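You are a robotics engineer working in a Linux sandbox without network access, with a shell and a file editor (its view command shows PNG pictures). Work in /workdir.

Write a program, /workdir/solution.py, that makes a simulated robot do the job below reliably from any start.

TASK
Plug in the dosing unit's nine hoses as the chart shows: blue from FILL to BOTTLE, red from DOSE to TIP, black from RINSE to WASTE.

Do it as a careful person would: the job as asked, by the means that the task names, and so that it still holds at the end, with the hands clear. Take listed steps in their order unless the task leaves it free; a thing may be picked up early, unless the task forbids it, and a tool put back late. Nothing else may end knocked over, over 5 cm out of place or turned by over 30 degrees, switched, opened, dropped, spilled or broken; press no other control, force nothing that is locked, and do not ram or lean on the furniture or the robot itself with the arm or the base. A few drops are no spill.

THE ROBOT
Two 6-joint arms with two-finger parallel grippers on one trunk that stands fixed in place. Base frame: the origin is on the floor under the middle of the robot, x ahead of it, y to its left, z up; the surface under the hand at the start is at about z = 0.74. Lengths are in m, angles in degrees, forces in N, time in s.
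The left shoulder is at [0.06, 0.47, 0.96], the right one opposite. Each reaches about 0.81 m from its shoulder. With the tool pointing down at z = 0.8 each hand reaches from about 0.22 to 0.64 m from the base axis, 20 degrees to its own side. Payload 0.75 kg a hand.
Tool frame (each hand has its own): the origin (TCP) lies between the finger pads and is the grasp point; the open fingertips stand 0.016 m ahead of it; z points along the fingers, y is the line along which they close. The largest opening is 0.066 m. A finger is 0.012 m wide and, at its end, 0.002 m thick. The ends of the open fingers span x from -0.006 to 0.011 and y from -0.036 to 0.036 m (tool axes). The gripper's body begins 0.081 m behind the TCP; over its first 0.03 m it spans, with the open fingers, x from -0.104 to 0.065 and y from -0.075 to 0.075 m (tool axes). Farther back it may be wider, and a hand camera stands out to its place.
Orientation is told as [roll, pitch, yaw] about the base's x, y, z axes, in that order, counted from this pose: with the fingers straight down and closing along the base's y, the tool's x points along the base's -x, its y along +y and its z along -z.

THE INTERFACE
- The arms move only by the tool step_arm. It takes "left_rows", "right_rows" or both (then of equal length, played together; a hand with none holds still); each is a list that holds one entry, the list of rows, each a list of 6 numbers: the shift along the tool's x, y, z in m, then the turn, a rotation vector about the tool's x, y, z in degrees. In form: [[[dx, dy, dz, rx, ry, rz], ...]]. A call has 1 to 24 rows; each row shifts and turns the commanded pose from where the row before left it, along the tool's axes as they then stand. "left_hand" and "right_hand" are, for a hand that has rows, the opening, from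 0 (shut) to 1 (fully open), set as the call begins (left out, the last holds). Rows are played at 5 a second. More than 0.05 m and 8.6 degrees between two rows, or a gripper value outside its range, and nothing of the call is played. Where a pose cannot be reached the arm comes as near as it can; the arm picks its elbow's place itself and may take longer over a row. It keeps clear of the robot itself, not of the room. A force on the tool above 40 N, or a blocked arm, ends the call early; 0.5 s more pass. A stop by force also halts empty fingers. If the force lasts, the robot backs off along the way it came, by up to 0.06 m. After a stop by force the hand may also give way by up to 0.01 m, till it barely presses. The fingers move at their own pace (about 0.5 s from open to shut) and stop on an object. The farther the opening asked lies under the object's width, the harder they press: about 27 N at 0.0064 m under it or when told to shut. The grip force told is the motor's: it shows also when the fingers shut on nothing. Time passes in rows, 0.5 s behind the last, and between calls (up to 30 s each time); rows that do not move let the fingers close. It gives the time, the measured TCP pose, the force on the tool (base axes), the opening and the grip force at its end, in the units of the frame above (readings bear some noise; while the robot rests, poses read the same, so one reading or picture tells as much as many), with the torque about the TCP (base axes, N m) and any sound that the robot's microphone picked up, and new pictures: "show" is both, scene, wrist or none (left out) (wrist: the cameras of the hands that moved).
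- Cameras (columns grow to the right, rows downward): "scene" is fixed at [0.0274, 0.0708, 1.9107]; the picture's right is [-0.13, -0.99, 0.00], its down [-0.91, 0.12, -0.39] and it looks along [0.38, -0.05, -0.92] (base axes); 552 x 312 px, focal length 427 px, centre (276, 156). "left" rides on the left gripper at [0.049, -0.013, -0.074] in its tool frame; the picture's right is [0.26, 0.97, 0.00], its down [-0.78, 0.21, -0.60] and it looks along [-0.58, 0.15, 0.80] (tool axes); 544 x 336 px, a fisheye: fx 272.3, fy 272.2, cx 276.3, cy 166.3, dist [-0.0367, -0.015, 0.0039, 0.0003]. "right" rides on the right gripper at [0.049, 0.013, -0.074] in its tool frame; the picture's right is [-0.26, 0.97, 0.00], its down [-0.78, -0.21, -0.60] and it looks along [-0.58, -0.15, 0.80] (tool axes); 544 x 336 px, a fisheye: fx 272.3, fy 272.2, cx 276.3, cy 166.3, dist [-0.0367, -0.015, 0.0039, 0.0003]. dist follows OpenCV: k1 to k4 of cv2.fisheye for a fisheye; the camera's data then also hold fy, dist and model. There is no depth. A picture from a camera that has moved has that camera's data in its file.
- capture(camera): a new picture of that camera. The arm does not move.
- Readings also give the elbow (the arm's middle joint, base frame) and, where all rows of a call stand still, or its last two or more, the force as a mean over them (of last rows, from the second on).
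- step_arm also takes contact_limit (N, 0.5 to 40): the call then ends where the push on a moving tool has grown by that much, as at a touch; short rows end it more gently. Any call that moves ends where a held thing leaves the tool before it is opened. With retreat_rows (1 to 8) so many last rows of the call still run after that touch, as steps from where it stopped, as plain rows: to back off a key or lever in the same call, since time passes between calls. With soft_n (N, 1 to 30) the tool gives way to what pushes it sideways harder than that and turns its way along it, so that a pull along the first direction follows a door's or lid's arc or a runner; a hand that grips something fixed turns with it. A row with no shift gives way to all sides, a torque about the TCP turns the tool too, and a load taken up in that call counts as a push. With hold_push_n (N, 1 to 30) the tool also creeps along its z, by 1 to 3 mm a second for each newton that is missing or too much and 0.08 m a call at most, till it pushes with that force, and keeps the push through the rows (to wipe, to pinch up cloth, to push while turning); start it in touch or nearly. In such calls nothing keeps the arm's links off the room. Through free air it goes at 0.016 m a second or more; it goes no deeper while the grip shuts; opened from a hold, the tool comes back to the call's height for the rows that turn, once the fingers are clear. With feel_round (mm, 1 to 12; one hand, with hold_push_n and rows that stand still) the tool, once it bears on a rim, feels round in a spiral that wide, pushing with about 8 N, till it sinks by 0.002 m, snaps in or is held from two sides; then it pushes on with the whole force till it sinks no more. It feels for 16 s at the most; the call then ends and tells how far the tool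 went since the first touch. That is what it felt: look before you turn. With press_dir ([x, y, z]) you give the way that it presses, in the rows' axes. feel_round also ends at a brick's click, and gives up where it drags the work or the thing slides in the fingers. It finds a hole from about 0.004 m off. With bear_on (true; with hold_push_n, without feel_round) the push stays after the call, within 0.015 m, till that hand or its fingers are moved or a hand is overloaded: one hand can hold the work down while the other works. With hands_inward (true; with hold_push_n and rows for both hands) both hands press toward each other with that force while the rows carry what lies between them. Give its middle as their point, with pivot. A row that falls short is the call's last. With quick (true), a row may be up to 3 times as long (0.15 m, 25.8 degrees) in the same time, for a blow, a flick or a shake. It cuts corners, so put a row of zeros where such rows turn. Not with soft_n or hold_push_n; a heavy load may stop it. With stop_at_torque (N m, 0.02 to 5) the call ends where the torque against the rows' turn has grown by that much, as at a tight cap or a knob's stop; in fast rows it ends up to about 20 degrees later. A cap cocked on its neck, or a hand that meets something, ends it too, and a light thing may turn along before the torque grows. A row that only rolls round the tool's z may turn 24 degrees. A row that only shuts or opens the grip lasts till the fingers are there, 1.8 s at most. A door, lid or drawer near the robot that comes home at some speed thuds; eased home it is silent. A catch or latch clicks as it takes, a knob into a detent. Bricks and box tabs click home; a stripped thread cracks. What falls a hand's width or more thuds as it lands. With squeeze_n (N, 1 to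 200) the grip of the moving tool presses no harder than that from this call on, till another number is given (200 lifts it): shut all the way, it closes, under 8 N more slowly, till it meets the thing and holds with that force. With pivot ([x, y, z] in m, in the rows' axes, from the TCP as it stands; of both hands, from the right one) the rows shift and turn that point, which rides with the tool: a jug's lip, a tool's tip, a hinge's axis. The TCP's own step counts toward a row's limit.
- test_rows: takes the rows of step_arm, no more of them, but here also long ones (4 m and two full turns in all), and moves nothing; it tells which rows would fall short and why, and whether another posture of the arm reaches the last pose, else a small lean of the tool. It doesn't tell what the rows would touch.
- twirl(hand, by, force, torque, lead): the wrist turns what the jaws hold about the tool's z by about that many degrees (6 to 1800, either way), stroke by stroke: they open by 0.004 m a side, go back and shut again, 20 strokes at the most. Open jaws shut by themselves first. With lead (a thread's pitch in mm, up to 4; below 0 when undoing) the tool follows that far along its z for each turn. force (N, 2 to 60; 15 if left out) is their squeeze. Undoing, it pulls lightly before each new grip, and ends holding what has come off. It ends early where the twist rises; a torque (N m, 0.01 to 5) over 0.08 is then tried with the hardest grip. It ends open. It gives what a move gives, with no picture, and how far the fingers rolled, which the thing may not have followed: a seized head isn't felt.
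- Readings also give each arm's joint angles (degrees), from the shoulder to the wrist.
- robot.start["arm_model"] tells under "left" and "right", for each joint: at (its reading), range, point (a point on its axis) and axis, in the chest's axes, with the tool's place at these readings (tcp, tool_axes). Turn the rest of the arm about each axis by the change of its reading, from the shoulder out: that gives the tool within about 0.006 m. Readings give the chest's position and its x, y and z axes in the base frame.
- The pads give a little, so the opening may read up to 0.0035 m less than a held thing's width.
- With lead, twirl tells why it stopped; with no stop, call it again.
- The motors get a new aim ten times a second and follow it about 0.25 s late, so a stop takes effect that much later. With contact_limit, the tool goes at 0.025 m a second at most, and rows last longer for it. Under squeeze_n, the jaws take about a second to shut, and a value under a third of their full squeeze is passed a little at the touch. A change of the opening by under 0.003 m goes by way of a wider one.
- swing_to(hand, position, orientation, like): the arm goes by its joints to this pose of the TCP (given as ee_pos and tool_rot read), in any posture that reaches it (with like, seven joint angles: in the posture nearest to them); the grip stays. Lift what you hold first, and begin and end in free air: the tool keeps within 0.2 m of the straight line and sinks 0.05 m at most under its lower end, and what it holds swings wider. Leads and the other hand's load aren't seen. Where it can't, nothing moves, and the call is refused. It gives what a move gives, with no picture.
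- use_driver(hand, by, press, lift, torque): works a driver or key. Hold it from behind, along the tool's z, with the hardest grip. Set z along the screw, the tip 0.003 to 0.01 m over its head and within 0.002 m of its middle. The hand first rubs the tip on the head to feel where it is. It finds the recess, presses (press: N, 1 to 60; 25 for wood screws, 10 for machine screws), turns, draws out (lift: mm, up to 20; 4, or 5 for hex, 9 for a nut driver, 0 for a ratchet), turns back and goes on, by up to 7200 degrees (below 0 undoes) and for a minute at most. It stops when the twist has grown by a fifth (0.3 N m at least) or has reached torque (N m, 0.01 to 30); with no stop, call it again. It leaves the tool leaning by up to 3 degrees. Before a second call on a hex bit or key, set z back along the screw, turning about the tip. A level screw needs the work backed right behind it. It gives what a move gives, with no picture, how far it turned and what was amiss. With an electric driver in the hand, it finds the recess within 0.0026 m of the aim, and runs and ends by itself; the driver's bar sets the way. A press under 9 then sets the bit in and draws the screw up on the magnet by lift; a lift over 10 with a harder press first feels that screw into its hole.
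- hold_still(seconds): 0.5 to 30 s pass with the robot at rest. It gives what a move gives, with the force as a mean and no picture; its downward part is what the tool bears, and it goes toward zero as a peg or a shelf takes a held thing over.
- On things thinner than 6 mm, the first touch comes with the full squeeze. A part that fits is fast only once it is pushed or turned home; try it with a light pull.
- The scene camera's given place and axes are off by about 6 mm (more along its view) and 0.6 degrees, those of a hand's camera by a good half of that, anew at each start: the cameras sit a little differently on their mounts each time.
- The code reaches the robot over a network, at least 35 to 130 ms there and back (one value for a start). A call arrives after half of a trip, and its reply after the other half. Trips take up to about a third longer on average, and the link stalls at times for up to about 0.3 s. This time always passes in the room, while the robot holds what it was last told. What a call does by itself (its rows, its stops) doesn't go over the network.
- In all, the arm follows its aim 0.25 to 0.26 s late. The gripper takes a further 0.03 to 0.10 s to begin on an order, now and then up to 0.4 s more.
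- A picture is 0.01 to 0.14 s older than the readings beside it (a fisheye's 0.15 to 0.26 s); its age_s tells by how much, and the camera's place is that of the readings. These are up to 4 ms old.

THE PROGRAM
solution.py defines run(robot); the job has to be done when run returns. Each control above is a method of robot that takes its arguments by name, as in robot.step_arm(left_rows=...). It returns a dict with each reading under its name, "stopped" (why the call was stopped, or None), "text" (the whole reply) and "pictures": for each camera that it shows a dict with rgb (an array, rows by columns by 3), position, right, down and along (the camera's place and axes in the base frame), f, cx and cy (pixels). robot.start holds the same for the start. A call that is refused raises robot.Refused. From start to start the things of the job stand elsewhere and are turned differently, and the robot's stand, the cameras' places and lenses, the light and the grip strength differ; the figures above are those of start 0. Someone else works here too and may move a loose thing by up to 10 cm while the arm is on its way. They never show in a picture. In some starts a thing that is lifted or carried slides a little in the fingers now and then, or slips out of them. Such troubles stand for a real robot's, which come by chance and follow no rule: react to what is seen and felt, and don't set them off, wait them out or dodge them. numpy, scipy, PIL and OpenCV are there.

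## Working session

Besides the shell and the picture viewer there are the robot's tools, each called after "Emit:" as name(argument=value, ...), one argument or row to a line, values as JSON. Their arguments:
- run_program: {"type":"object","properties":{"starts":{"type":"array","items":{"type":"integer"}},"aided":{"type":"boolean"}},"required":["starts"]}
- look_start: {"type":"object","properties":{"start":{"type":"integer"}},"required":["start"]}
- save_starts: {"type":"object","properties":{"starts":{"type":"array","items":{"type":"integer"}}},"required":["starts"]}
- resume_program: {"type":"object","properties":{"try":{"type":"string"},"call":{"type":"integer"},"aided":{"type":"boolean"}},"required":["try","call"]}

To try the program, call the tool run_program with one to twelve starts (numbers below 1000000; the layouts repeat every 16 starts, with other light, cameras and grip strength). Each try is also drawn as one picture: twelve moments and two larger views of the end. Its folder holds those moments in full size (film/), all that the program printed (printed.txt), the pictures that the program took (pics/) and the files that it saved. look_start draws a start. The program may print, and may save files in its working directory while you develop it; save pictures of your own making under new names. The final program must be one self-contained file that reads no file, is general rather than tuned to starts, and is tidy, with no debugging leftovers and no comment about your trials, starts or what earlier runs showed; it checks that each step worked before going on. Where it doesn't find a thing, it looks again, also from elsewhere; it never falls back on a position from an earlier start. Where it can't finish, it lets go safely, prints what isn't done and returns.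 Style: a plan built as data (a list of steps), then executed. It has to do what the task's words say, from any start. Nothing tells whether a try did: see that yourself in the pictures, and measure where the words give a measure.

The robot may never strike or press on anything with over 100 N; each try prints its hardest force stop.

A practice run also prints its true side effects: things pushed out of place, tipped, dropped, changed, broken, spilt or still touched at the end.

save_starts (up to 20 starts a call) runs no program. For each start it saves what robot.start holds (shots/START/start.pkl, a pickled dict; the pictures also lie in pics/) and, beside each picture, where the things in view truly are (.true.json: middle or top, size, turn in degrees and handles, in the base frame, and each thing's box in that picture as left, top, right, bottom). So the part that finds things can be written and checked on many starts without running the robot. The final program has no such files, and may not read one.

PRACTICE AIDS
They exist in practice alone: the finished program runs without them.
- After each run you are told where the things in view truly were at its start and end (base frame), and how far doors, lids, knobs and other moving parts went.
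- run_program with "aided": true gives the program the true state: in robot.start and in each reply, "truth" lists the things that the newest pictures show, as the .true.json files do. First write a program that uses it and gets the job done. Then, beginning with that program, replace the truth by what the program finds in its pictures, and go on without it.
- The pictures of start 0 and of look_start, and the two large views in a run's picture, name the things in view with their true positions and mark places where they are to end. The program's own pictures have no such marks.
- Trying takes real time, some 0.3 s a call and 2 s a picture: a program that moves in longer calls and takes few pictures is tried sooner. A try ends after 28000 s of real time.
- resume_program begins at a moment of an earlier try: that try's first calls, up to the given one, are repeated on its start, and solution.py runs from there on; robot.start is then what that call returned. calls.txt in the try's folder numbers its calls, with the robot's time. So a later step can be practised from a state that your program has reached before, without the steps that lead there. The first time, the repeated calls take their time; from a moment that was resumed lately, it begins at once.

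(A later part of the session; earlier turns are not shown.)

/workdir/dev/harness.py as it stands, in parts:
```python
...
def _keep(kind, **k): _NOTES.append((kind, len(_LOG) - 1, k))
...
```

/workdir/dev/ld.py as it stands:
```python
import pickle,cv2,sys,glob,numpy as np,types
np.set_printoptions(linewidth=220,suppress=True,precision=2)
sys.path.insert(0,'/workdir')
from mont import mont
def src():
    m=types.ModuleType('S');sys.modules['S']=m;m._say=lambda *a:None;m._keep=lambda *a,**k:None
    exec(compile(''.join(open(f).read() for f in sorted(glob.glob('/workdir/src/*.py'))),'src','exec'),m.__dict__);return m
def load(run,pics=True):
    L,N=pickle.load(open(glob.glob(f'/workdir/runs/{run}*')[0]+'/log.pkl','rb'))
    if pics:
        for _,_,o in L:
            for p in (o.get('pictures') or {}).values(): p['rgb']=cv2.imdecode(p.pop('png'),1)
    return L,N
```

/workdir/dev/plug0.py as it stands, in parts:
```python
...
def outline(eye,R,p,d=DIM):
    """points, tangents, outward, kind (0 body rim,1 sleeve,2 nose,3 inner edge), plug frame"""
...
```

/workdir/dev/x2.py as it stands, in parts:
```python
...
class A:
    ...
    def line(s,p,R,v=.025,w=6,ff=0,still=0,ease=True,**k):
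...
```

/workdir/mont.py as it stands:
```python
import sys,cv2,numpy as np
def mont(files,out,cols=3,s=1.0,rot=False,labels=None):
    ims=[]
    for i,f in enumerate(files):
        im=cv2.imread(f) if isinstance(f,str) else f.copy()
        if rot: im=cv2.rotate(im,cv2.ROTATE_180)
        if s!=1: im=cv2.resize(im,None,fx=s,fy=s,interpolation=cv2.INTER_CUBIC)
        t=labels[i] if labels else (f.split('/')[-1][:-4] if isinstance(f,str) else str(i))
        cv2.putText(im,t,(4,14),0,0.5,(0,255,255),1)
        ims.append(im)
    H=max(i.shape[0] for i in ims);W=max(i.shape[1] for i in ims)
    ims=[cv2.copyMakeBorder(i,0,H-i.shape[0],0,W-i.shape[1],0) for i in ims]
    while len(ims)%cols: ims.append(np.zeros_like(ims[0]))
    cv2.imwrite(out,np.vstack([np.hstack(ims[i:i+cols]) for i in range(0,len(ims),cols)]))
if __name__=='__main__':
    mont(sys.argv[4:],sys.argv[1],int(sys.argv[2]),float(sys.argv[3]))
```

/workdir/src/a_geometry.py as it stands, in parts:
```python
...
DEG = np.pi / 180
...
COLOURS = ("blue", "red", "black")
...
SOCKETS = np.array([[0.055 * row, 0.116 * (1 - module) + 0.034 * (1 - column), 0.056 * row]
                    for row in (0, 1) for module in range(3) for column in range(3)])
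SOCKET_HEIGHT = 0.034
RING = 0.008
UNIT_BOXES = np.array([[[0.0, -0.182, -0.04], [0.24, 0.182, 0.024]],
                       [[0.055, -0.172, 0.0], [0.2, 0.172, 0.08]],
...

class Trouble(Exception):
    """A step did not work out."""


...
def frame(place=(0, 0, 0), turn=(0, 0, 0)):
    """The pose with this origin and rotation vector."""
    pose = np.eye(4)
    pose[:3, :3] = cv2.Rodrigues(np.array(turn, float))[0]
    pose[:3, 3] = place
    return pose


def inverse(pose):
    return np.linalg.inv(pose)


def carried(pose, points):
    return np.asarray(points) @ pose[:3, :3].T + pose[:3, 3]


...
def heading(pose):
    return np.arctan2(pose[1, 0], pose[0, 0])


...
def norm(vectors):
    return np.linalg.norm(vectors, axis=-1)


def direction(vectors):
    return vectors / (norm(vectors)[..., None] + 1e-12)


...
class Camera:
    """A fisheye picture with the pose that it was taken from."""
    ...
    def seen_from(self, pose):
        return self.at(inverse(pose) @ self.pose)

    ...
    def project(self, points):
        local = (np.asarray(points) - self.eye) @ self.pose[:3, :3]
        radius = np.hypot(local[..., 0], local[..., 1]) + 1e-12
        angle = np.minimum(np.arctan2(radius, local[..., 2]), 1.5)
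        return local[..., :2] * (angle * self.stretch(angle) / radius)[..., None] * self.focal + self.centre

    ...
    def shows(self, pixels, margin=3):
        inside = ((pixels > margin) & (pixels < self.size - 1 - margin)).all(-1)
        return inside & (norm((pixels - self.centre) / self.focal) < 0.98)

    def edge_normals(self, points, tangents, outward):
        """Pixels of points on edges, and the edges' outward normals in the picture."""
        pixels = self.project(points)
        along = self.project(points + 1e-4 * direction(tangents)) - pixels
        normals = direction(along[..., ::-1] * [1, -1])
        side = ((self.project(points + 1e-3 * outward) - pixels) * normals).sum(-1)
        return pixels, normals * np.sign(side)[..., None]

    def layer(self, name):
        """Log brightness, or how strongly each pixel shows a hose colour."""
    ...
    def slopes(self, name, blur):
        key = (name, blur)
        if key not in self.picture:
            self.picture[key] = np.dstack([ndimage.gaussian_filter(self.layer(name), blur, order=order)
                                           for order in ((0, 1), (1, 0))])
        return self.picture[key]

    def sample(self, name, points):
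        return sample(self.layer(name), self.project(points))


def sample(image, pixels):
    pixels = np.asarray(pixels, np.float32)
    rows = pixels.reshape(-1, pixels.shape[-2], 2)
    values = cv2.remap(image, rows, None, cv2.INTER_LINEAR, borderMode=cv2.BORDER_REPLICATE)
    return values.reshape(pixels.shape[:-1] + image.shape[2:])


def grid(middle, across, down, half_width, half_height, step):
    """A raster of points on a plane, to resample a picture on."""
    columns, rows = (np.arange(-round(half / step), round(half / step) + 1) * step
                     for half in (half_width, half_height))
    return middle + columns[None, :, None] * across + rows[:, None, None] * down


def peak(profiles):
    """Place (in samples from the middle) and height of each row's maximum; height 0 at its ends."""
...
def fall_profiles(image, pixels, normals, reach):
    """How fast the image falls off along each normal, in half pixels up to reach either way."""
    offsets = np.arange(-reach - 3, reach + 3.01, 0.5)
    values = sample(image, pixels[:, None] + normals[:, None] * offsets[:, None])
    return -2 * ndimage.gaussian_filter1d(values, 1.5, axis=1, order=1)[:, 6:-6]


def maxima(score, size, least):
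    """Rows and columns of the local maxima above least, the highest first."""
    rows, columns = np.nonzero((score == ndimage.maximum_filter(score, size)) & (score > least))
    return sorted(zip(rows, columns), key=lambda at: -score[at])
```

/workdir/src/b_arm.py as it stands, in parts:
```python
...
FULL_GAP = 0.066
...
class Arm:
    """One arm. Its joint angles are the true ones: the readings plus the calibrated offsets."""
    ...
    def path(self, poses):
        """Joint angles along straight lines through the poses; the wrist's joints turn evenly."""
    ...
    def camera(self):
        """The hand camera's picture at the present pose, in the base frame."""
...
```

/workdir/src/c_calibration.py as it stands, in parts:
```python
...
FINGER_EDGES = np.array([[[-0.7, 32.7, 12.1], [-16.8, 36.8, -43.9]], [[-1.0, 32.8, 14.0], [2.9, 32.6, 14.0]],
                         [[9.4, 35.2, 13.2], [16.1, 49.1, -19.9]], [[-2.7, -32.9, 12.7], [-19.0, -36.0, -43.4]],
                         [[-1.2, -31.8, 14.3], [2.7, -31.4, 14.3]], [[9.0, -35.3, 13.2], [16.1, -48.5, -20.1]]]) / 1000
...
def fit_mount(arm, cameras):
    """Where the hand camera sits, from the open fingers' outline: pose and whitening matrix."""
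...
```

```bash
cd /workdir && python3 - <<'E'
import re
s=open('src/a_geometry.py').read()
a=s.index('UNIT_BOXES = ');b=s.index('class Trouble')
s=s[:a]+'''CHART = np.array([[0.301 + 0.042 * row, 0.133 * (1 - module) + 0.042 * (1 - column), 0.143 + 0.086 * row]
                  for row in (0, 1) for module in range(3) for column in range(3)])
# Boxes as lowest and highest corner: housing, modules, cylinders, and the chart on its stand.
UNIT_BOXES = np.array([[[0.0, -0.179, -0.04], [0.24, 0.179, 0.027]],
                       [[0.055, -0.169, 0.0], [0.2, 0.169, 0.082]],
                       [[0.146, -0.135, 0.0], [0.185, 0.135, 0.152]],
                       [[0.243, -0.222, -0.04], [0.5, 0.222, 0.15]],
                       [[0.29, -0.222, 0.0], [0.5, 0.222, 0.4]]])
BENCH = np.array([[-0.232, -0.547], [0.32, 0.547]])
WALL = np.array([[[-1.0, -1.0, -1.0], [1.0, BENCH[0, 1], 1.0]]])
PEDESTAL = np.array([[[-0.3, -0.6, 0.0], [0.175, 0.6, 0.9]]])


'''+s[b:]
open('src/a_geometry.py','w').write(s)
E
cat > src/d_plugs.py <<'E'
# ---------------------------------------------------------------- plugs and hoses

# A plug's frame: origin in the middle of its hexagonal body, x toward the metal nose, z up.
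BODY, CORNER, NOSE, NOSE_RADIUS, SLEEVE, SLEEVE_RADII = 0.012, 0.00693, 0.0215, 0.0026, 0.021, (0.004, 0.003)
HOSE = 0.24
LYING = 0.006 - SOCKET_HEIGHT
CORNERS = np.array([[0, np.cos(a), np.sin(a)] for a in np.arange(7) * np.pi / 3]) * CORNER
FLATS = direction(CORNERS[:-1] + CORNERS[1:])
COLOURED, METAL, CREASE = range(3)
CELL = 0.0015


def plug_outline(eye):
    """A plug's edges as seen from a point in its frame: points, tangents, outward ways and kinds."""
    edges = []
    facing = ((eye - CORNERS[:-1]) * FLATS).sum(1) > 0
    for i in range(6):
        if facing[i] or facing[i - 1]:
            kind = CREASE if facing[i] and facing[i - 1] else COLOURED
            edges.append((CORNERS[i] - BODY * X, CORNERS[i] + BODY * X, CORNERS[i], 8, kind))
        for end in (X, -X):
            cap = end @ eye > BODY
            if facing[i] or cap:
                edges.append((CORNERS[i] + BODY * end, CORNERS[i + 1] + BODY * end, FLATS[i] if cap else end, 3,
                              CREASE if cap and facing[i] else COLOURED))
    across = direction(np.cross(X, eye))
    for side in (across, -across):
        edges.append((SLEEVE_RADII[0] * side - BODY * X, SLEEVE_RADII[1] * side - SLEEVE * X, side, 4, COLOURED))
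        edges.append((NOSE_RADIUS * side + BODY * X, NOSE_RADIUS * side + (NOSE - 0.002) * X, side, 4, METAL))
    ahead = direction(np.cross(eye, across))
    for angle in (-0.7, 0, 0.7):
        way = np.cos(angle) * ahead + np.sin(angle) * across
        place, along = (NOSE - 0.002) * X + 0.0022 * way, 1e-4 * direction(np.cross(way, eye))
        edges.append((place - along, place + along, way, 1, METAL))
    rows = [(a + (0.05 + 0.9 * (k + 0.5) / count) * (b - a), b - a, direction(outward), kind)
            for a, b, outward, count, kind in edges for k in range(count)]
    points, tangents, outward, kinds = map(np.array, zip(*rows))
    sight = points[:, None] + direction(eye - points)[:, None] * np.linspace(-0.02, 0.02, 41)[:, None]
    along, radius = sight[..., 0], norm(sight[..., 1:])
    in_body = (np.abs(along) < BODY) & ((sight @ FLATS.T).max(-1) < 0.0063)
    in_ends = np.where(along > 0, (along < NOSE) & (radius < NOSE_RADIUS + 0.0005), radius < SLEEVE_RADII[0])
    in_ends &= np.abs(along) > BODY
    hidden = np.where(kinds == METAL, in_body[:, 21:].any(1),
                      np.where(points[:, 0] < -BODY - 1e-6, in_body.any(1), in_ends[:, 21:].any(1)))
    return points[~hidden], tangents[~hidden], outward[~hidden], kinds[~hidden]


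def search_plug(camera, colour, pose, reach, turn):
    """Shifts and turns a lying plug till its outline suits the picture best: score and pose."""
    span = np.arange(-reach, reach + 1e-9, 0.001)
    shifts = np.stack(np.meshgrid(span, span, [0]), -1).reshape(-1, 3)
    best = (-1, pose)
    for angle in np.linspace(-turn, turn, 2 * round(turn / (5 * DEG)) + 1):
        turned = pose @ frame(turn=angle * Z)
        seen = camera.seen_from(turned)
        points, tangents, outward, kinds = plug_outline(seen.eye)
        _, normals = seen.edge_normals(points, tangents, outward)
        pixels = seen.project(points + shifts[:, None])
        own, light = (-(sample(camera.slopes(name, 1.2), pixels) * normals).sum(-1) for name in (colour, "light"))
        scores = (0.7 * np.tanh(own / 0.05)[:, kinds == COLOURED].mean(1)
                  + 0.3 * np.tanh(light / 0.06)[:, kinds == METAL].sum(1) / max((kinds == METAL).sum(), 6))
        if scores.max() > best[0]:
            best = scores.max(), turned @ frame(shifts[scores.argmax()])
    return best


def fit_plug(camera, colour, pose, spread, in_view=None):
    """Refines a plug's pose on its edges: the pose and the share of edges that agree."""
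    change, spread = np.zeros(6), np.array(spread)
    for reach in (3, 2, 1.5):
        seen = camera.seen_from(pose @ frame(change[:3], change[3:]))
        points, tangents, outward, kinds = plug_outline(seen.eye)
        pixels, normals = seen.edge_normals(points, tangents, outward)
        own, light = (fall_profiles(camera.layer(name), pixels, normals, reach) for name in (colour, "light"))
        offsets, strength = peak(np.choose(kinds[:, None], [own, light, np.abs(light)]))
        usable = np.ones(len(points), bool) if in_view is None else in_view(pixels)
        good, found = usable & (strength > 0.025), pixels + normals * offsets[:, None] / 2

        def misses(x):
            off = camera.project(carried(pose @ frame(x[:3], x[3:]), points)) - found
            return np.r_[(off * normals).sum(1)[good] / 0.5, x / spread]

        fit = least_squares(misses, change, loss="cauchy", f_scale=reach / 1.5, x_scale=spread, ftol=1e-4)
        change = fit.x
    agree = (np.abs(fit.fun[:-6]) < 2)[kinds[good] != CREASE].sum() / max((usable & (kinds != CREASE)).sum(), 1)
    return pose @ frame(change[:3], change[3:]), agree


def behind_fingers(eye, points, gap):
    """Which points a finger hides from the eye (all in the tool's frame)."""
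    hidden = False
    for side in (1, -1):
        inner, outer = (FINGER_EDGES[k] * [1, side, 1] + side * (gap - FULL_GAP) / 2 * Y for k in (0, 2))
        core, within = (inner[1] + outer[1]) / 2 - eye, True
        for a, b in (inner, outer, (inner[0] + 0.002 * Z, outer[0] + 0.002 * Z)):
            normal = direction(np.cross(a - eye, b - eye))
            within = within & (direction(points - eye) @ normal * np.sign(core @ normal) > -0.03)
        hidden = hidden | within
    return hidden


def behind_boxes(eye, points, boxes):
    hidden = np.zeros(points.shape[:-1], bool)
    steepness = 1 / (points - eye + 1e-9)
    for box in boxes:
        first, second = (box[0] - eye) * steepness, (box[1] - eye) * steepness
        enter, leave = np.minimum(first, second).max(-1), np.maximum(first, second).min(-1)
        hidden |= (enter < leave) & (enter < 1) & (leave > 0)
    return hidden


@dataclass(eq=False)
class Plug:
    colour: str
    pose: np.ndarray
    score: float

    @property
    def place(self):
        return self.pose[:3, 3]


class Bench:
    """What lies on the table (in the unit's frame), kept up from the newest pictures."""

    def __init__(self):
        xs, ys = (np.arange(low, high, CELL) for low, high in BENCH.T)
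        self.points = np.stack(np.meshgrid(xs, ys, [LYING - 0.002], indexing="ij"), -1)[:, :, 0]
        self.maps = {colour: np.zeros(self.points.shape[:2], np.float32) for colour in COLOURS}
        self.seen = np.zeros(self.points.shape[:2], np.float32)
        self.plugs = []

    @staticmethod
    def cells(points):
        """Column and row of points in the maps."""
        return (np.asarray(points)[..., 1::-1] - BENCH[0, ::-1]) / CELL

    def at(self, image, points):
        return sample(image, self.cells(points).reshape(-1, 1, 2)).reshape(np.shape(points)[:-1])

    def update(self, camera, tool, gap, seated):
        """Takes in a picture; seated are the sockets that hold plugs."""
        near = norm(self.points - camera.eye) < min(0.42, 2 * (camera.eye[2] - LYING))
        points = self.points[near]
        pixels = camera.project(points)
        boxes = [*UNIT_BOXES + [[-0.004], [0.004]],
                 *(SOCKETS[k] + [[-0.036, -0.01, -0.01], [0, 0.01, 0.01]] for k in seated)]
        into_tool = inverse(tool)
        shown = np.zeros_like(near)
        shown[near] = (camera.shows(pixels, 6) & ~behind_boxes(camera.eye, points, boxes)
                       & ~behind_fingers(carried(into_tool, camera.eye), carried(into_tool, points), gap))
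        if shown.sum() < 2000:
            return
        everywhere = np.zeros(near.shape + (2,), np.float32)
        everywhere[near] = pixels
        light = sample(camera.layer("light"), everywhere)
        usual = np.median(light[shown])
        light[~shown] = usual
        coarse = np.uint8(np.clip((light[::4, ::4] - usual) * 100 + 128, 0, 255))
        ground = cv2.resize(cv2.medianBlur(coarse, 11), near.shape[::-1]).astype(np.float32) / 100 - 1.28 + usual
        fresh = {}
        for colour in ("blue", "red"):
            tint = sample(camera.layer(colour), everywhere)
            fresh[colour] = (tint - np.median(tint[shown])) * 190 / np.exp(usual)
        fresh["black"] = (ground - light - 0.08) / 0.45 - 2 * np.maximum(fresh["blue"], fresh["red"]).clip(0)
        inner = cv2.erode(np.uint8(shown), np.ones((15, 15), np.uint8)).astype(np.float32)
        self.seen[shown] = 1
        self.plugs = [plug for plug in self.plugs if self.at(inner, plug.place) < 0.5]
        for colour in COLOURS:
            evidence = (fresh[colour].clip(0, 1) * shown).astype(np.float32)
            self.maps[colour][shown] = evidence[shown]
            for plug in self.plugs_in(camera, colour, evidence, inner):
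                self.plugs = [old for old in self.plugs
                              if old.colour != colour or norm(old.place - plug.place) > 0.011] + [plug]

    def plugs_in(self, camera, colour, evidence, inner):
        """The plugs of one colour in a picture: thick spots of it that have a plug's outline."""
        found = []
        thickness = cv2.GaussianBlur(evidence, (0, 0), 0.004 / CELL) * inner
        angles = np.arange(18) * np.pi / 18
        patch = grid(np.zeros(3), X, Y, 0.018, 0.003, 0.003).reshape(-1, 3)
        for spot in maxima(thickness, 11, 0.55)[:12]:
            poses = [frame([*self.points[spot][:2], LYING], angle * Z) for angle in angles]
            along = poses[np.argmax([self.at(evidence, carried(pose, patch)).sum() for pose in poses])]
            score, pose = max((search_plug(camera, colour, along @ frame(turn=flip * Z), 0.007, 10 * DEG)
                               for flip in (0, np.pi)), key=lambda result: result[0])
            _keep("candidate", colour=colour, pose=pose, score=score, thick=thickness[spot])
            if score > 0.5:
                found.append(Plug(colour, fit_plug(camera, colour, pose, LYING_SPREAD)[0], score))
        return sorted(found, key=lambda plug: plug.score)

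    def trace(self, plug):
        """The likeliest course of a plug's hose, up to where the other plug's sleeve would be."""
        step, bends = 0.006, np.array([-14, -7, -3, 0, 3, 7, 14]) * DEG
        evidence = cv2.GaussianBlur(np.maximum(self.maps[plug.colour], 0.3 * (1 - self.seen)), (0, 0), 0.8)
        paths = carried(plug.pose, -BODY * X)[None, None]
        headings, scores = np.array([heading(plug.pose) + np.pi]), np.zeros(1)
        for _ in range(round((HOSE - BODY - SLEEVE) / step)):
            parents = np.repeat(np.arange(len(paths)), len(bends))
            headings = (headings[:, None] + bends).ravel()
            ends = paths[parents, -1] + step * np.c_[np.cos(headings), np.sin(headings), 0 * headings]
            scores = (scores[:, None] - 12 * bends ** 2).ravel() + np.tanh(2 * self.at(evidence, ends))
            order = np.argsort(-scores)
            states = np.round(np.c_[ends[order, :2] / 0.002, headings[order] / (5 * DEG)])
            keep = order[np.sort(np.unique(states, axis=0, return_index=True)[1])[:150]]
            paths = np.concatenate([paths[parents[keep]], ends[keep, None]], 1)
            headings, scores = headings[keep], scores[keep]
        return paths[0], self.at(evidence, paths[0]).mean()


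LYING_SPREAD = (0.003, 0.003, 0.0007, 0.01, 0.02, 0.1)


E
cat > t17.py <<'E'
import sys,time;sys.path.insert(0,'dev')
from ld import *
S=src();X,Y,Z=np.eye(3)
def drawbench(B,extra=None,sc=1.5):
    im=np.dstack([B.maps['blue']+B.maps['black']*.7,B.maps['black']*.7+B.maps['blue']*.3,B.maps['red']+B.maps['black']*.7])*200+B.seen[...,None]*35
    im=cv2.resize(np.uint8(im.clip(0,255)),None,fx=sc,fy=sc);P=lambda p:tuple(np.int32((B.cells(p)+.5)*sc))
    for p in B.plugs:
        cv2.circle(im,P(p.place),9,(0,255,0),1);cv2.line(im,P(p.place),P(S.carried(p.pose,.03*X)),(0,255,255),1)
        for q in B.trace(p)[0]: cv2.circle(im,P(q),1,(0,255,0),-1)
    return cv2.flip(im,-1)
if __name__=='__main__':
  ims=[]
  for run in ('010_start2','010_start5'):
    L,N=load(run);B=S.Bench()
    class R: start=L[0][2]
    mounts={s:S.fit_mount(a:=S.Arm(R,s),[S.Camera(dict(R.start['pictures'][s]),a.mount)])[0] for s in('left','right')}
    for kind,i,k in N:
        if kind!='survey': continue
        c=S.Camera(dict(L[i][2]['pictures'][k['side']]),k['pose']).seen_from(k['unit']);C=[]
        S._keep=lambda kind,**k:C.append(k);t=time.time()
        B.update(c,c.pose@S.inverse(mounts[k['side']]),.066,[])
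        print(i,round(time.time()-t,2),' '.join(f"{k['colour'][:3]}({k['pose'][0,3]*100:.0f},{k['pose'][1,3]*100:.0f}) {k['thick']:.2f}/{k['score']:.2f}" for k in C))
    for p in B.plugs: print(p.colour,S.carried(k['unit'],p.place)*1000,round(S.heading(p.pose)/S.DEG),round(p.score,2),round(B.trace(p)[1],2))
    ims.append(drawbench(B))
  mont(ims,'v/a.png',1)
E
python3 t17.py
```

```text
10 0.45 blu(-8,-20) 0.93/0.96 blu(15,-26) 0.88/0.87 red(-7,-26) 0.96/0.98 red(15,-30) 0.69/0.68 bla(-3,-35) 0.95/0.89 bla(14,-19) 0.82/0.43 bla(10,-40) 0.79/0.57 bla(4,-19) 0.70/0.49 bla(7,-19) 0.67/0.46
11 0.62 blu(14,-27) 0.92/0.96 red(-6,-44) 0.99/0.98 red(16,-31) 0.96/0.90 red(4,-46) 0.66/0.53 red(3,-46) 0.64/0.50 red(6,-47) 0.63/0.51 red(12,-48) 0.58/0.66 bla(-1,-36) 0.89/0.52 bla(5,-19) 0.88/0.38 bla(19,-19) 0.72/0.49 bla(10,-40) 0.63/0.45 bla(23,-19) 0.60/0.31
12 0.35 red(17,-50) 0.95/0.92 red(10,-48) 0.56/0.42 bla(4,-19) 0.98/0.49 bla(12,-41) 0.98/0.53 bla(19,-41) 0.97/0.83 bla(14,-19) 0.96/0.52
13 0.4 blu(-9,-21) 0.90/0.75 red(-6,-44) 0.95/0.98 red(12,-49) 0.58/0.57 bla(12,-41) 0.98/0.54 bla(-12,-40) 0.98/0.90 bla(-3,-35) 0.97/0.85 bla(-9,-21) 0.58/0.66
14 0.1 
23 0.52 blu(-17,24) 0.89/0.91 blu(7,22) 0.85/0.90 red(-4,37) 0.97/0.97 red(15,24) 0.91/0.74 red(5,28) 0.58/0.72 bla(-18,34) 0.86/0.91 bla(6,29) 0.82/0.80 bla(6,29) 0.81/0.81 bla(-6,-7) 0.64/0.37 bla(0,31) 0.58/0.62
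24 0.44 blu(7,22) 0.89/0.98 red(16,24) 0.93/0.97 red(-4,36) 0.59/0.63 bla(-7,53) 0.95/0.72 bla(2,53) 0.86/0.58 bla(6,29) 0.77/0.75 bla(8,52) 0.73/0.55
25 0.36 blu(7,22) 0.94/0.98 blu(14,41) 0.89/0.96 bla(6,30) 0.97/0.56 bla(6,52) 0.73/0.48 bla(3,52) 0.73/0.54 bla(8,52) 0.69/0.61
26 0.36 blu(-17,24) 0.93/0.94 blu(-9,37) 0.90/0.95 blu(15,41) 0.79/0.90 red(-3,37) 0.93/0.98 bla(-17,34) 0.92/0.87 bla(2,53) 0.71/0.51
27 0.36 blu(-9,-20) 0.96/0.97 blu(-17,23) 0.79/0.88 red(-8,-25) 0.97/0.72 bla(-18,34) 0.99/0.76 bla(-6,-25) 0.72/0.37 bla(-16,23) 0.63/0.55
red [ 357.13 -326.52  744.44] 168 0.98 0.8
blue [ 575.91 -333.96  744.28] -15 0.96 0.57
red [ 590.69 -374.34  744.36] -13 0.9 0.85
red [ 601.75 -565.79  744.33] -15 0.92 0.89
black [ 568.43 -258.59  744.4 ] 2 0.52 0.81
black [ 627.86 -476.77  744.15] -13 0.83 0.85
red [ 556.25 -551.68  744.48] -14 0.57 0.78
red [ 370.34 -513.24  744.37] 166 0.98 0.88
black [ 549.77 -474.83  744.31] -1 0.54 0.83
black [ 397.22 -420.76  744.2 ] 163 0.85 0.87
black [ 313.09 -472.58  744.35] 178 0.9 0.8
red [582.2  168.35 744.36] -17 0.97 0.85
black [357.95 454.93 744.36] 99 0.72 0.08
blue [496.   153.17 744.46] -3 0.98 0.6
black [483.11 227.71 744.41] -29 0.56 0.71
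blue [564.88 343.26 744.35] -171 0.9 0.03
blue [330.76 301.99 744.35] -169 0.95 0.59
red [386.32 296.83 744.31] 130 0.98 0.85
black [441.84 458.14 744.33] 179 0.51 0.31
blue [254.53 161.98 744.24] 176 0.88 0.6
blue [ 344.3  -270.25  744.19] 165 0.97 0.56
red [ 351.58 -314.15  744.31] -53 0.72 0.02
black [257.79 155.16 744.39] -8 0.55 0.02
black [245.13 269.82 744.25] 159 0.76 0.8
10 0.36 blu(-6,-27) 0.93/0.97 red(13,-25) 0.96/0.85 bla(-12,-31) 0.95/0.90 bla(12,-33) 0.91/0.66 bla(4,-19) 0.78/0.47 bla(14,-19) 0.77/0.50 bla(4,-32) 0.55/0.59
11 0.58 red(-5,-43) 0.99/0.99 red(13,-24) 0.95/0.96 red(5,-46) 0.68/0.51 red(0,-45) 0.66/0.52 red(7,-47) 0.66/0.51 red(11,-48) 0.60/0.52 bla(12,-33) 0.89/0.66 bla(4,-19) 0.87/0.39 bla(11,-40) 0.62/0.49 bla(19,-19) 0.61/0.51 bla(14,-19) 0.59/0.50 bla(4,-32) 0.56/0.48
12 0.41 blu(16,-37) 0.93/0.90 red(12,-24) 0.80/0.74 red(18,-51) 0.72/0.92 bla(13,-41) 0.96/0.89 bla(13,-19) 0.90/0.47 bla(5,-19) 0.90/0.49 bla(5,-32) 0.72/0.62 bla(8,-33) 0.66/0.48
13 0.5 blu(15,-37) 0.69/0.72 red(-9,-14) 0.99/0.92 red(-5,-43) 0.95/0.98 red(12,-49) 0.58/0.53 bla(-10,-37) 0.97/0.87 bla(12,-41) 0.95/0.66 bla(12,-33) 0.93/0.66 bla(-12,-31) 0.77/0.49 bla(4,-32) 0.72/0.73 bla(-9,-15) 0.67/0.59
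14 0.32 blu(-10,17) 0.95/0.92 red(-9,-14) 0.96/0.98 bla(-11,-37) 0.98/0.80 bla(-12,-31) 0.84/0.84 bla(-10,16) 0.65/0.61
23 0.28 blu(13,24) 0.93/0.88 red(-6,33) 0.95/0.98 bla(8,30) 0.93/0.67 bla(-15,27) 0.91/0.81
24 0.45 blu(13,24) 0.91/0.98 red(17,36) 0.94/0.92 bla(-6,53) 0.96/0.67 bla(9,30) 0.88/0.94 bla(3,52) 0.82/0.53 bla(8,52) 0.68/0.52 bla(6,52) 0.60/0.52
25 0.32 blu(12,45) 0.90/0.97 red(17,36) 0.95/0.97 bla(9,30) 0.95/0.72 bla(3,52) 0.69/0.49 bla(7,52) 0.62/0.49
26 0.38 blu(-12,40) 0.91/0.97 blu(12,45) 0.91/0.92 blu(-10,17) 0.64/0.68 red(-5,33) 0.60/0.66 bla(-15,27) 0.95/0.86 bla(9,30) 0.95/0.81 bla(2,53) 0.61/0.47
27 0.15 bla(-15,27) 0.97/0.77
blue [ 365.99 -346.05  745.14] 159 0.97 0.62
red [ 555.65 -319.67  745.15] -27 0.96 0.68
black [ 570.87 -266.17  745.19] 138 0.5 0.32
black [ 613.58 -266.7   745.04] -153 0.51 0.47
red [ 545.25 -315.72  745.21] -22 0.74 0.68
red [ 605.84 -582.38  745.01] -19 0.92 0.87
blue [ 576.54 -444.55  745.21] 148 0.72 0.06
red [ 535.81 -564.05  745.1 ] -14 0.53 0.69
red [ 378.07 -510.09  744.93] 162 0.98 0.84
black [ 339.63 -225.72  745.44] 168 0.59 0.62
black [ 544.01 -403.5   745.24] 173 0.66 0.07
black [ 552.66 -488.35  745.27] 160 0.66 0.07
black [ 466.48 -398.17  745.12] 160 0.73 0.38
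red [ 339.59 -215.25  745.11] 153 0.98 0.68
black [323.68  89.55 745.09] 175 0.61 0.2
black [ 320.45 -441.56  745.11] 172 0.8 0.86
black [ 306.08 -385.35  745.23] 176 0.84 0.83
red [363.44 251.99 745.13] -171 0.98 0.89
blue [556.61 169.52 745.  ] 17 0.98 0.6
black [364.37 449.8  745.11] 88 0.67 0.02
red [599.9  289.7  745.05] 8 0.97 0.86
blue [323.81 101.95 745.06] -32 0.68 0.01
blue [544.23 373.65 744.97] -169 0.92 0.06
blue [309.99 328.75 745.06] -170 0.97 0.71
red [374.88 254.77 745.09] -167 0.66 0.88
black [513.06 221.92 744.95] 6 0.81 0.82
black [276.92 190.35 745.07] -175 0.77 0.83
```

View /workdir/v/a.png

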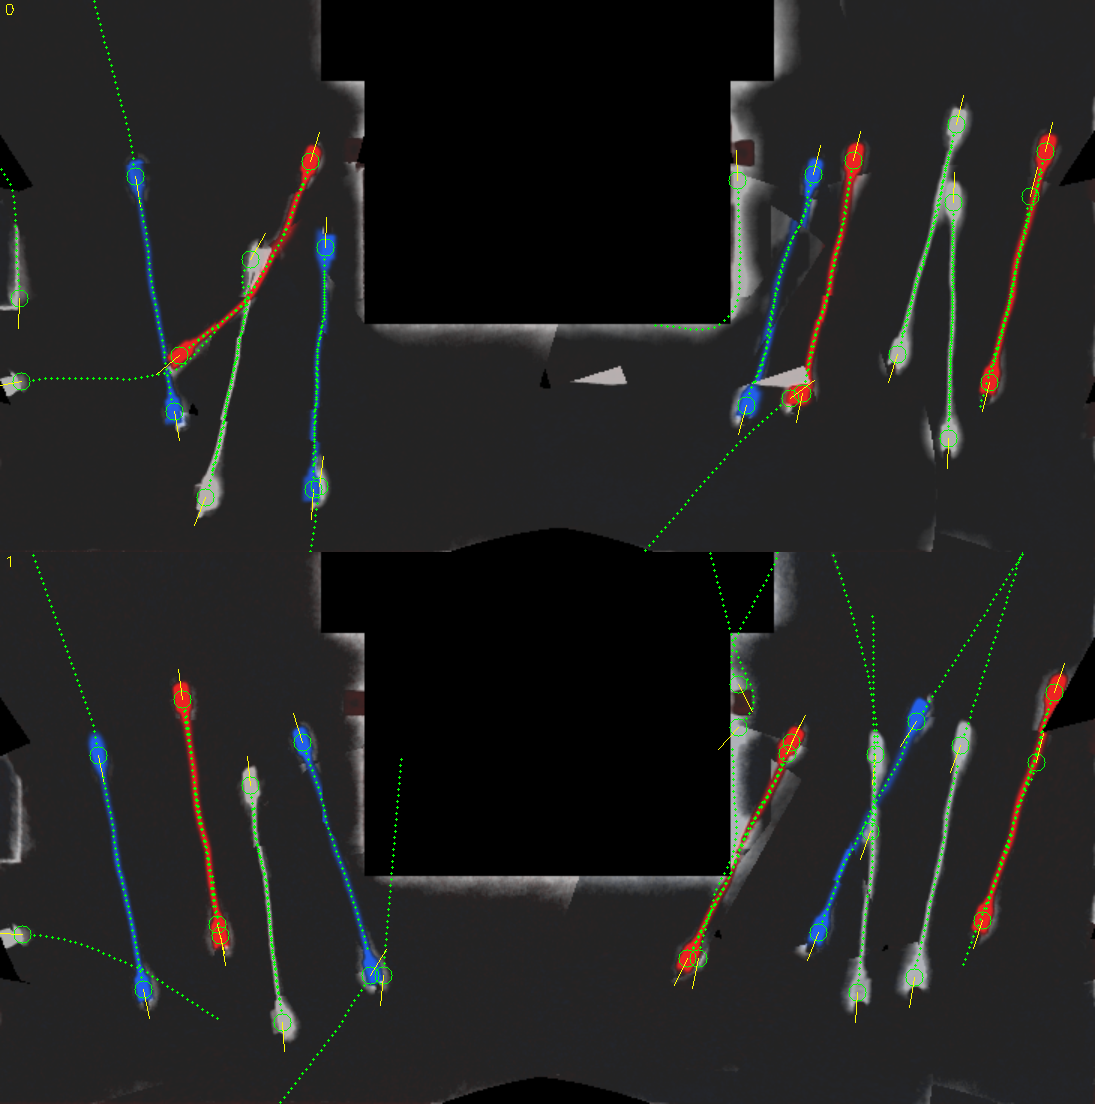

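```bash
cd /workdir && python3 - <<'E'
s=open('src/d_plugs.py').read()
s=s.replace("for a, b in (inner, outer, (inner[0] + 0.002 * Z, outer[0] + 0.002 * Z)):","for a, b in (inner, outer):")
a=s.index('        light = sample(camera.layer("light"), everywhere)');b=s.index('    def trace(')
s=s[:a]+'''        light = sample(camera.layer("light"), everywhere)
        usual, fresh = np.median(light[shown]), {}
        for colour in ("blue", "red"):
            tint = sample(camera.layer(colour), everywhere)
            fresh[colour] = (tint - np.median(tint[shown])) * 190 / np.exp(usual) * shown
        ground = cv2.morphologyEx(np.minimum(cv2.blur(light, (3, 3)), usual + 0.15) * shown, cv2.MORPH_CLOSE, disc(0.02))
        coloured = cv2.dilate(np.maximum(fresh["blue"], fresh["red"]).clip(0), disc(0.003))
        fresh["black"] = ((ground - light - 0.1) / 0.55 - 2 * coloured) * shown
        inner = cv2.erode(np.uint8(shown), disc(0.011)).astype(np.float32)
        self.seen[shown] = 1
        found = []
        for colour in COLOURS:
            self.maps[colour][shown] = fresh[colour][shown].clip(0, 1)
            found += self.plugs_in(camera, colour, inner)
        for old in self.plugs:
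            again = [plug for plug in found if plug.is_like(old)]
            if again and old.score > again[0].score and old.distance < 0.87 * again[0].distance:
                found[found.index(again[0])] = old
            elif not again and self.at(inner, old.place) < 0.5:
                found.append(old)
        self.plugs = found

    def plugs_in(self, camera, colour, inner):
        """The plugs of one colour in a picture: thick ends of hoses that have a plug's outline."""
        found, evidence = [], self.maps[colour]
        thickness = cv2.GaussianBlur(evidence, (0, 0), 0.004 / CELL) * inner
        patch = grid(np.zeros(3), X, Y, 0.018, 0.003, 0.003)
        onward = grid(0.038 * X, Y, X, 0.004, 0.008, 0.002)
        for spot in maxima(thickness, 11, 0.45)[:12]:
            poses = [frame([*self.points[spot][:2], LYING], angle * Z) for angle in np.arange(18) * np.pi / 18]
            along = poses[np.argmax([self.at(evidence, carried(pose, patch)).sum() for pose in poses])]
            options = []
            for flip in (0, np.pi):
                score, pose = search_plug(camera, colour, along @ frame(turn=flip * Z), 0.007, 10 * DEG)
                behind, ahead = (self.at(evidence, carried(pose, way * onward)).max(1).mean() for way in (-1, 1))
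                score -= 0.3 * (1 - np.tanh(3 * (behind - ahead)))
                options.append(Plug(colour, pose, score, norm(pose[:3, 3] - camera.eye)))
            plug = max(options, key=lambda option: option.score)
            _keep("candidate", colour=colour, pose=plug.pose, score=plug.score, thick=thickness[spot])
            if plug.score > 0.45:
                plug.pose = fit_plug(camera, colour, plug.pose, LYING_SPREAD)[0]
                found.append(plug)
        return [plug for plug in found if not any(other.is_like(plug) and other.score > plug.score for other in found)]

'''+s[b:]
s=s.replace('''    score: float

    @property
    def place(self):
        return self.pose[:3, 3]
''','''    score: float
    distance: float

    @property
    def place(self):
        return self.pose[:3, 3]

    def is_like(self, other):
        along, across, _ = np.abs(carried(inverse(self.pose), other.place))
        return self.colour == other.colour and along < 0.02 and across < 0.009
''')
s=s.replace('''@dataclass(eq=False)
class Plug:''','''def disc(radius):
    return cv2.getStructuringElement(cv2.MORPH_ELLIPSE, (2 * round(radius / CELL) + 1,) * 2)


@dataclass(eq=False)
class Plug:''')
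s=s.replace('''LYING_SPREAD = (0.003, 0.003, 0.0007, 0.01, 0.02, 0.1)


''','').replace('CELL = 0.0015\n','LYING_SPREAD = (0.003, 0.003, 0.0007, 0.01, 0.02, 0.1)\nCELL = 0.0015\n')
open('src/d_plugs.py','w').write(s)
E
sed -i 's/^    for p in B.plugs: print.*$//' t17.py; python3 t17.py
```

```text
10 0.52 blu(-8,-20) 0.93/0.95 blu(15,-26) 0.89/0.71 red(-7,-26) 0.96/0.98 red(15,-30) 0.76/0.66 red(1,-27) 0.55/0.24 red(-3,-26) 0.53/0.16 red(5,-28) 0.53/0.47 red(8,-29) 0.51/0.46 bla(-3,-35) 0.87/0.94 bla(9,-40) 0.61/0.49
11 0.65 blu(14,-27) 0.92/0.96 blu(8,-25) 0.46/0.33 blu(5,-24) 0.46/0.32 red(-6,-44) 0.99/0.97 red(16,-31) 0.96/0.90 red(4,-46) 0.66/0.41 red(3,-46) 0.64/0.47 red(8,-47) 0.63/0.06 red(12,-48) 0.59/0.67 red(12,-30) 0.55/0.39 red(7,-28) 0.55/0.15 red(5,-28) 0.54/0.34 red(2,-28) 0.54/0.36 bla(-2,-35) 0.86/0.51
12 0.46 red(17,-50) 0.95/0.92 red(6,-47) 0.55/0.37 red(1,-46) 0.54/0.38 red(11,-49) 0.54/0.40 red(5,-46) 0.53/0.36 red(7,-30) 0.53/0.39 red(4,-28) 0.52/0.13 red(9,-30) 0.52/0.42 bla(19,-41) 0.94/0.83 bla(12,-41) 0.93/0.44
13 0.5 blu(-9,-21) 0.92/0.90 red(-6,-44) 0.95/0.98 red(14,-49) 0.59/0.26 red(6,-47) 0.55/0.49 red(3,-46) 0.54/0.26 red(8,-47) 0.54/0.45 red(14,-30) 0.52/0.36 bla(-3,-35) 0.94/0.95 bla(12,-41) 0.94/0.49 bla(-12,-40) 0.93/0.90
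14 0.11 
23 0.46 blu(-17,24) 0.89/0.91 blu(7,22) 0.85/0.81 red(-4,37) 0.97/0.97 red(14,24) 0.91/0.66 red(5,28) 0.58/0.35 red(8,27) 0.46/0.34 bla(-18,34) 0.83/0.90 bla(6,29) 0.64/0.35 bla(1,30) 0.47/0.47
24 0.58 blu(7,22) 0.89/0.97 red(16,24) 0.93/0.97 red(-4,36) 0.84/0.89 red(8,27) 0.50/0.13 red(5,28) 0.49/0.13 red(3,29) 0.49/0.17 red(10,26) 0.46/0.18 bla(-6,53) 0.95/0.59 bla(5,53) 0.60/0.51 bla(6,29) 0.58/0.49 bla(2,53) 0.56/0.54
25 0.39 blu(7,22) 0.94/0.97 blu(14,41) 0.89/0.95 red(4,29) 0.54/0.38 red(11,26) 0.52/0.44 red(7,27) 0.51/0.26 bla(6,29) 0.87/0.45 bla(6,52) 0.62/0.47
26 0.35 blu(-17,24) 0.93/0.94 blu(-9,37) 0.90/0.92 blu(15,41) 0.79/0.72 red(-3,37) 0.93/0.97 bla(-17,34) 0.81/0.88 bla(2,53) 0.52/0.51
27 0.32 blu(-9,-20) 0.96/0.96 blu(-17,23) 0.79/0.87 blu(-10,38) 0.50/0.71 red(-8,-26) 0.97/0.41 bla(-18,34) 0.98/0.76
10 0.31 blu(-6,-27) 0.93/0.97 blu(13,-36) 0.45/0.46 red(13,-25) 0.96/0.72 red(-2,-17) 0.49/0.34 bla(12,-33) 0.77/0.51
11 0.44 blu(4,-31) 0.53/0.35 blu(1,-30) 0.52/0.33 red(-5,-43) 0.99/0.98 red(13,-24) 0.95/0.96 red(5,-46) 0.68/0.27 red(0,-45) 0.66/0.14 red(7,-47) 0.66/-0.08 red(11,-48) 0.60/0.41 red(7,-21) 0.48/0.32
12 0.44 blu(16,-37) 0.93/0.90 red(18,-51) 0.91/0.88 red(12,-24) 0.87/0.74 red(8,-47) 0.55/0.38 red(8,-47) 0.55/0.38 red(2,-45) 0.54/0.34 bla(13,-41) 0.84/0.89 bla(5,-32) 0.54/0.53
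13 0.6 blu(15,-37) 0.74/0.66 red(-9,-14) 0.99/0.61 red(-5,-43) 0.95/0.98 red(12,-49) 0.58/0.48 red(7,-47) 0.55/0.47 red(6,-47) 0.54/0.44 red(2,-46) 0.51/0.45 red(2,-46) 0.51/0.47 bla(13,-42) 0.91/0.63 bla(-10,-37) 0.86/0.88 bla(12,-33) 0.82/0.57 bla(-12,-31) 0.73/0.57
14 0.33 blu(-10,17) 0.95/0.75 red(-9,-14) 0.96/0.98 red(-3,-17) 0.48/0.39 bla(-12,-31) 0.65/0.85 bla(-11,-37) 0.53/0.85
23 0.45 blu(13,24) 0.93/0.80 red(-6,33) 0.95/0.98 red(-0,34) 0.51/0.20 red(7,35) 0.50/0.56 red(9,35) 0.49/0.42 red(5,35) 0.49/0.28 red(12,36) 0.49/0.55 bla(9,30) 0.86/0.63 bla(-15,27) 0.80/0.80
24 0.47 blu(13,24) 0.91/0.97 red(17,36) 0.94/0.91 red(6,35) 0.47/0.43 red(5,34) 0.46/0.39 red(-2,33) 0.46/0.22 red(-1,34) 0.45/0.22 bla(-6,53) 0.96/0.57 bla(9,30) 0.80/0.93 bla(6,52) 0.48/0.34
25 0.38 blu(12,45) 0.90/0.96 red(17,36) 0.95/0.97 red(13,36) 0.51/0.44 red(7,36) 0.50/0.38 red(3,34) 0.49/0.41 bla(9,30) 0.81/0.70 bla(4,53) 0.49/0.43
26 0.58 blu(-12,40) 0.91/0.96 blu(12,45) 0.91/0.73 blu(-10,17) 0.83/0.80 red(-6,33) 0.71/0.73 red(10,35) 0.54/0.30 red(1,34) 0.54/0.30 red(2,34) 0.54/0.53 red(15,36) 0.54/0.52 red(6,35) 0.53/0.52 bla(9,30) 0.89/0.79 bla(-15,27) 0.78/0.86 bla(3,53) 0.47/0.41
27 0.17 bla(-15,27) 0.95/0.76
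```

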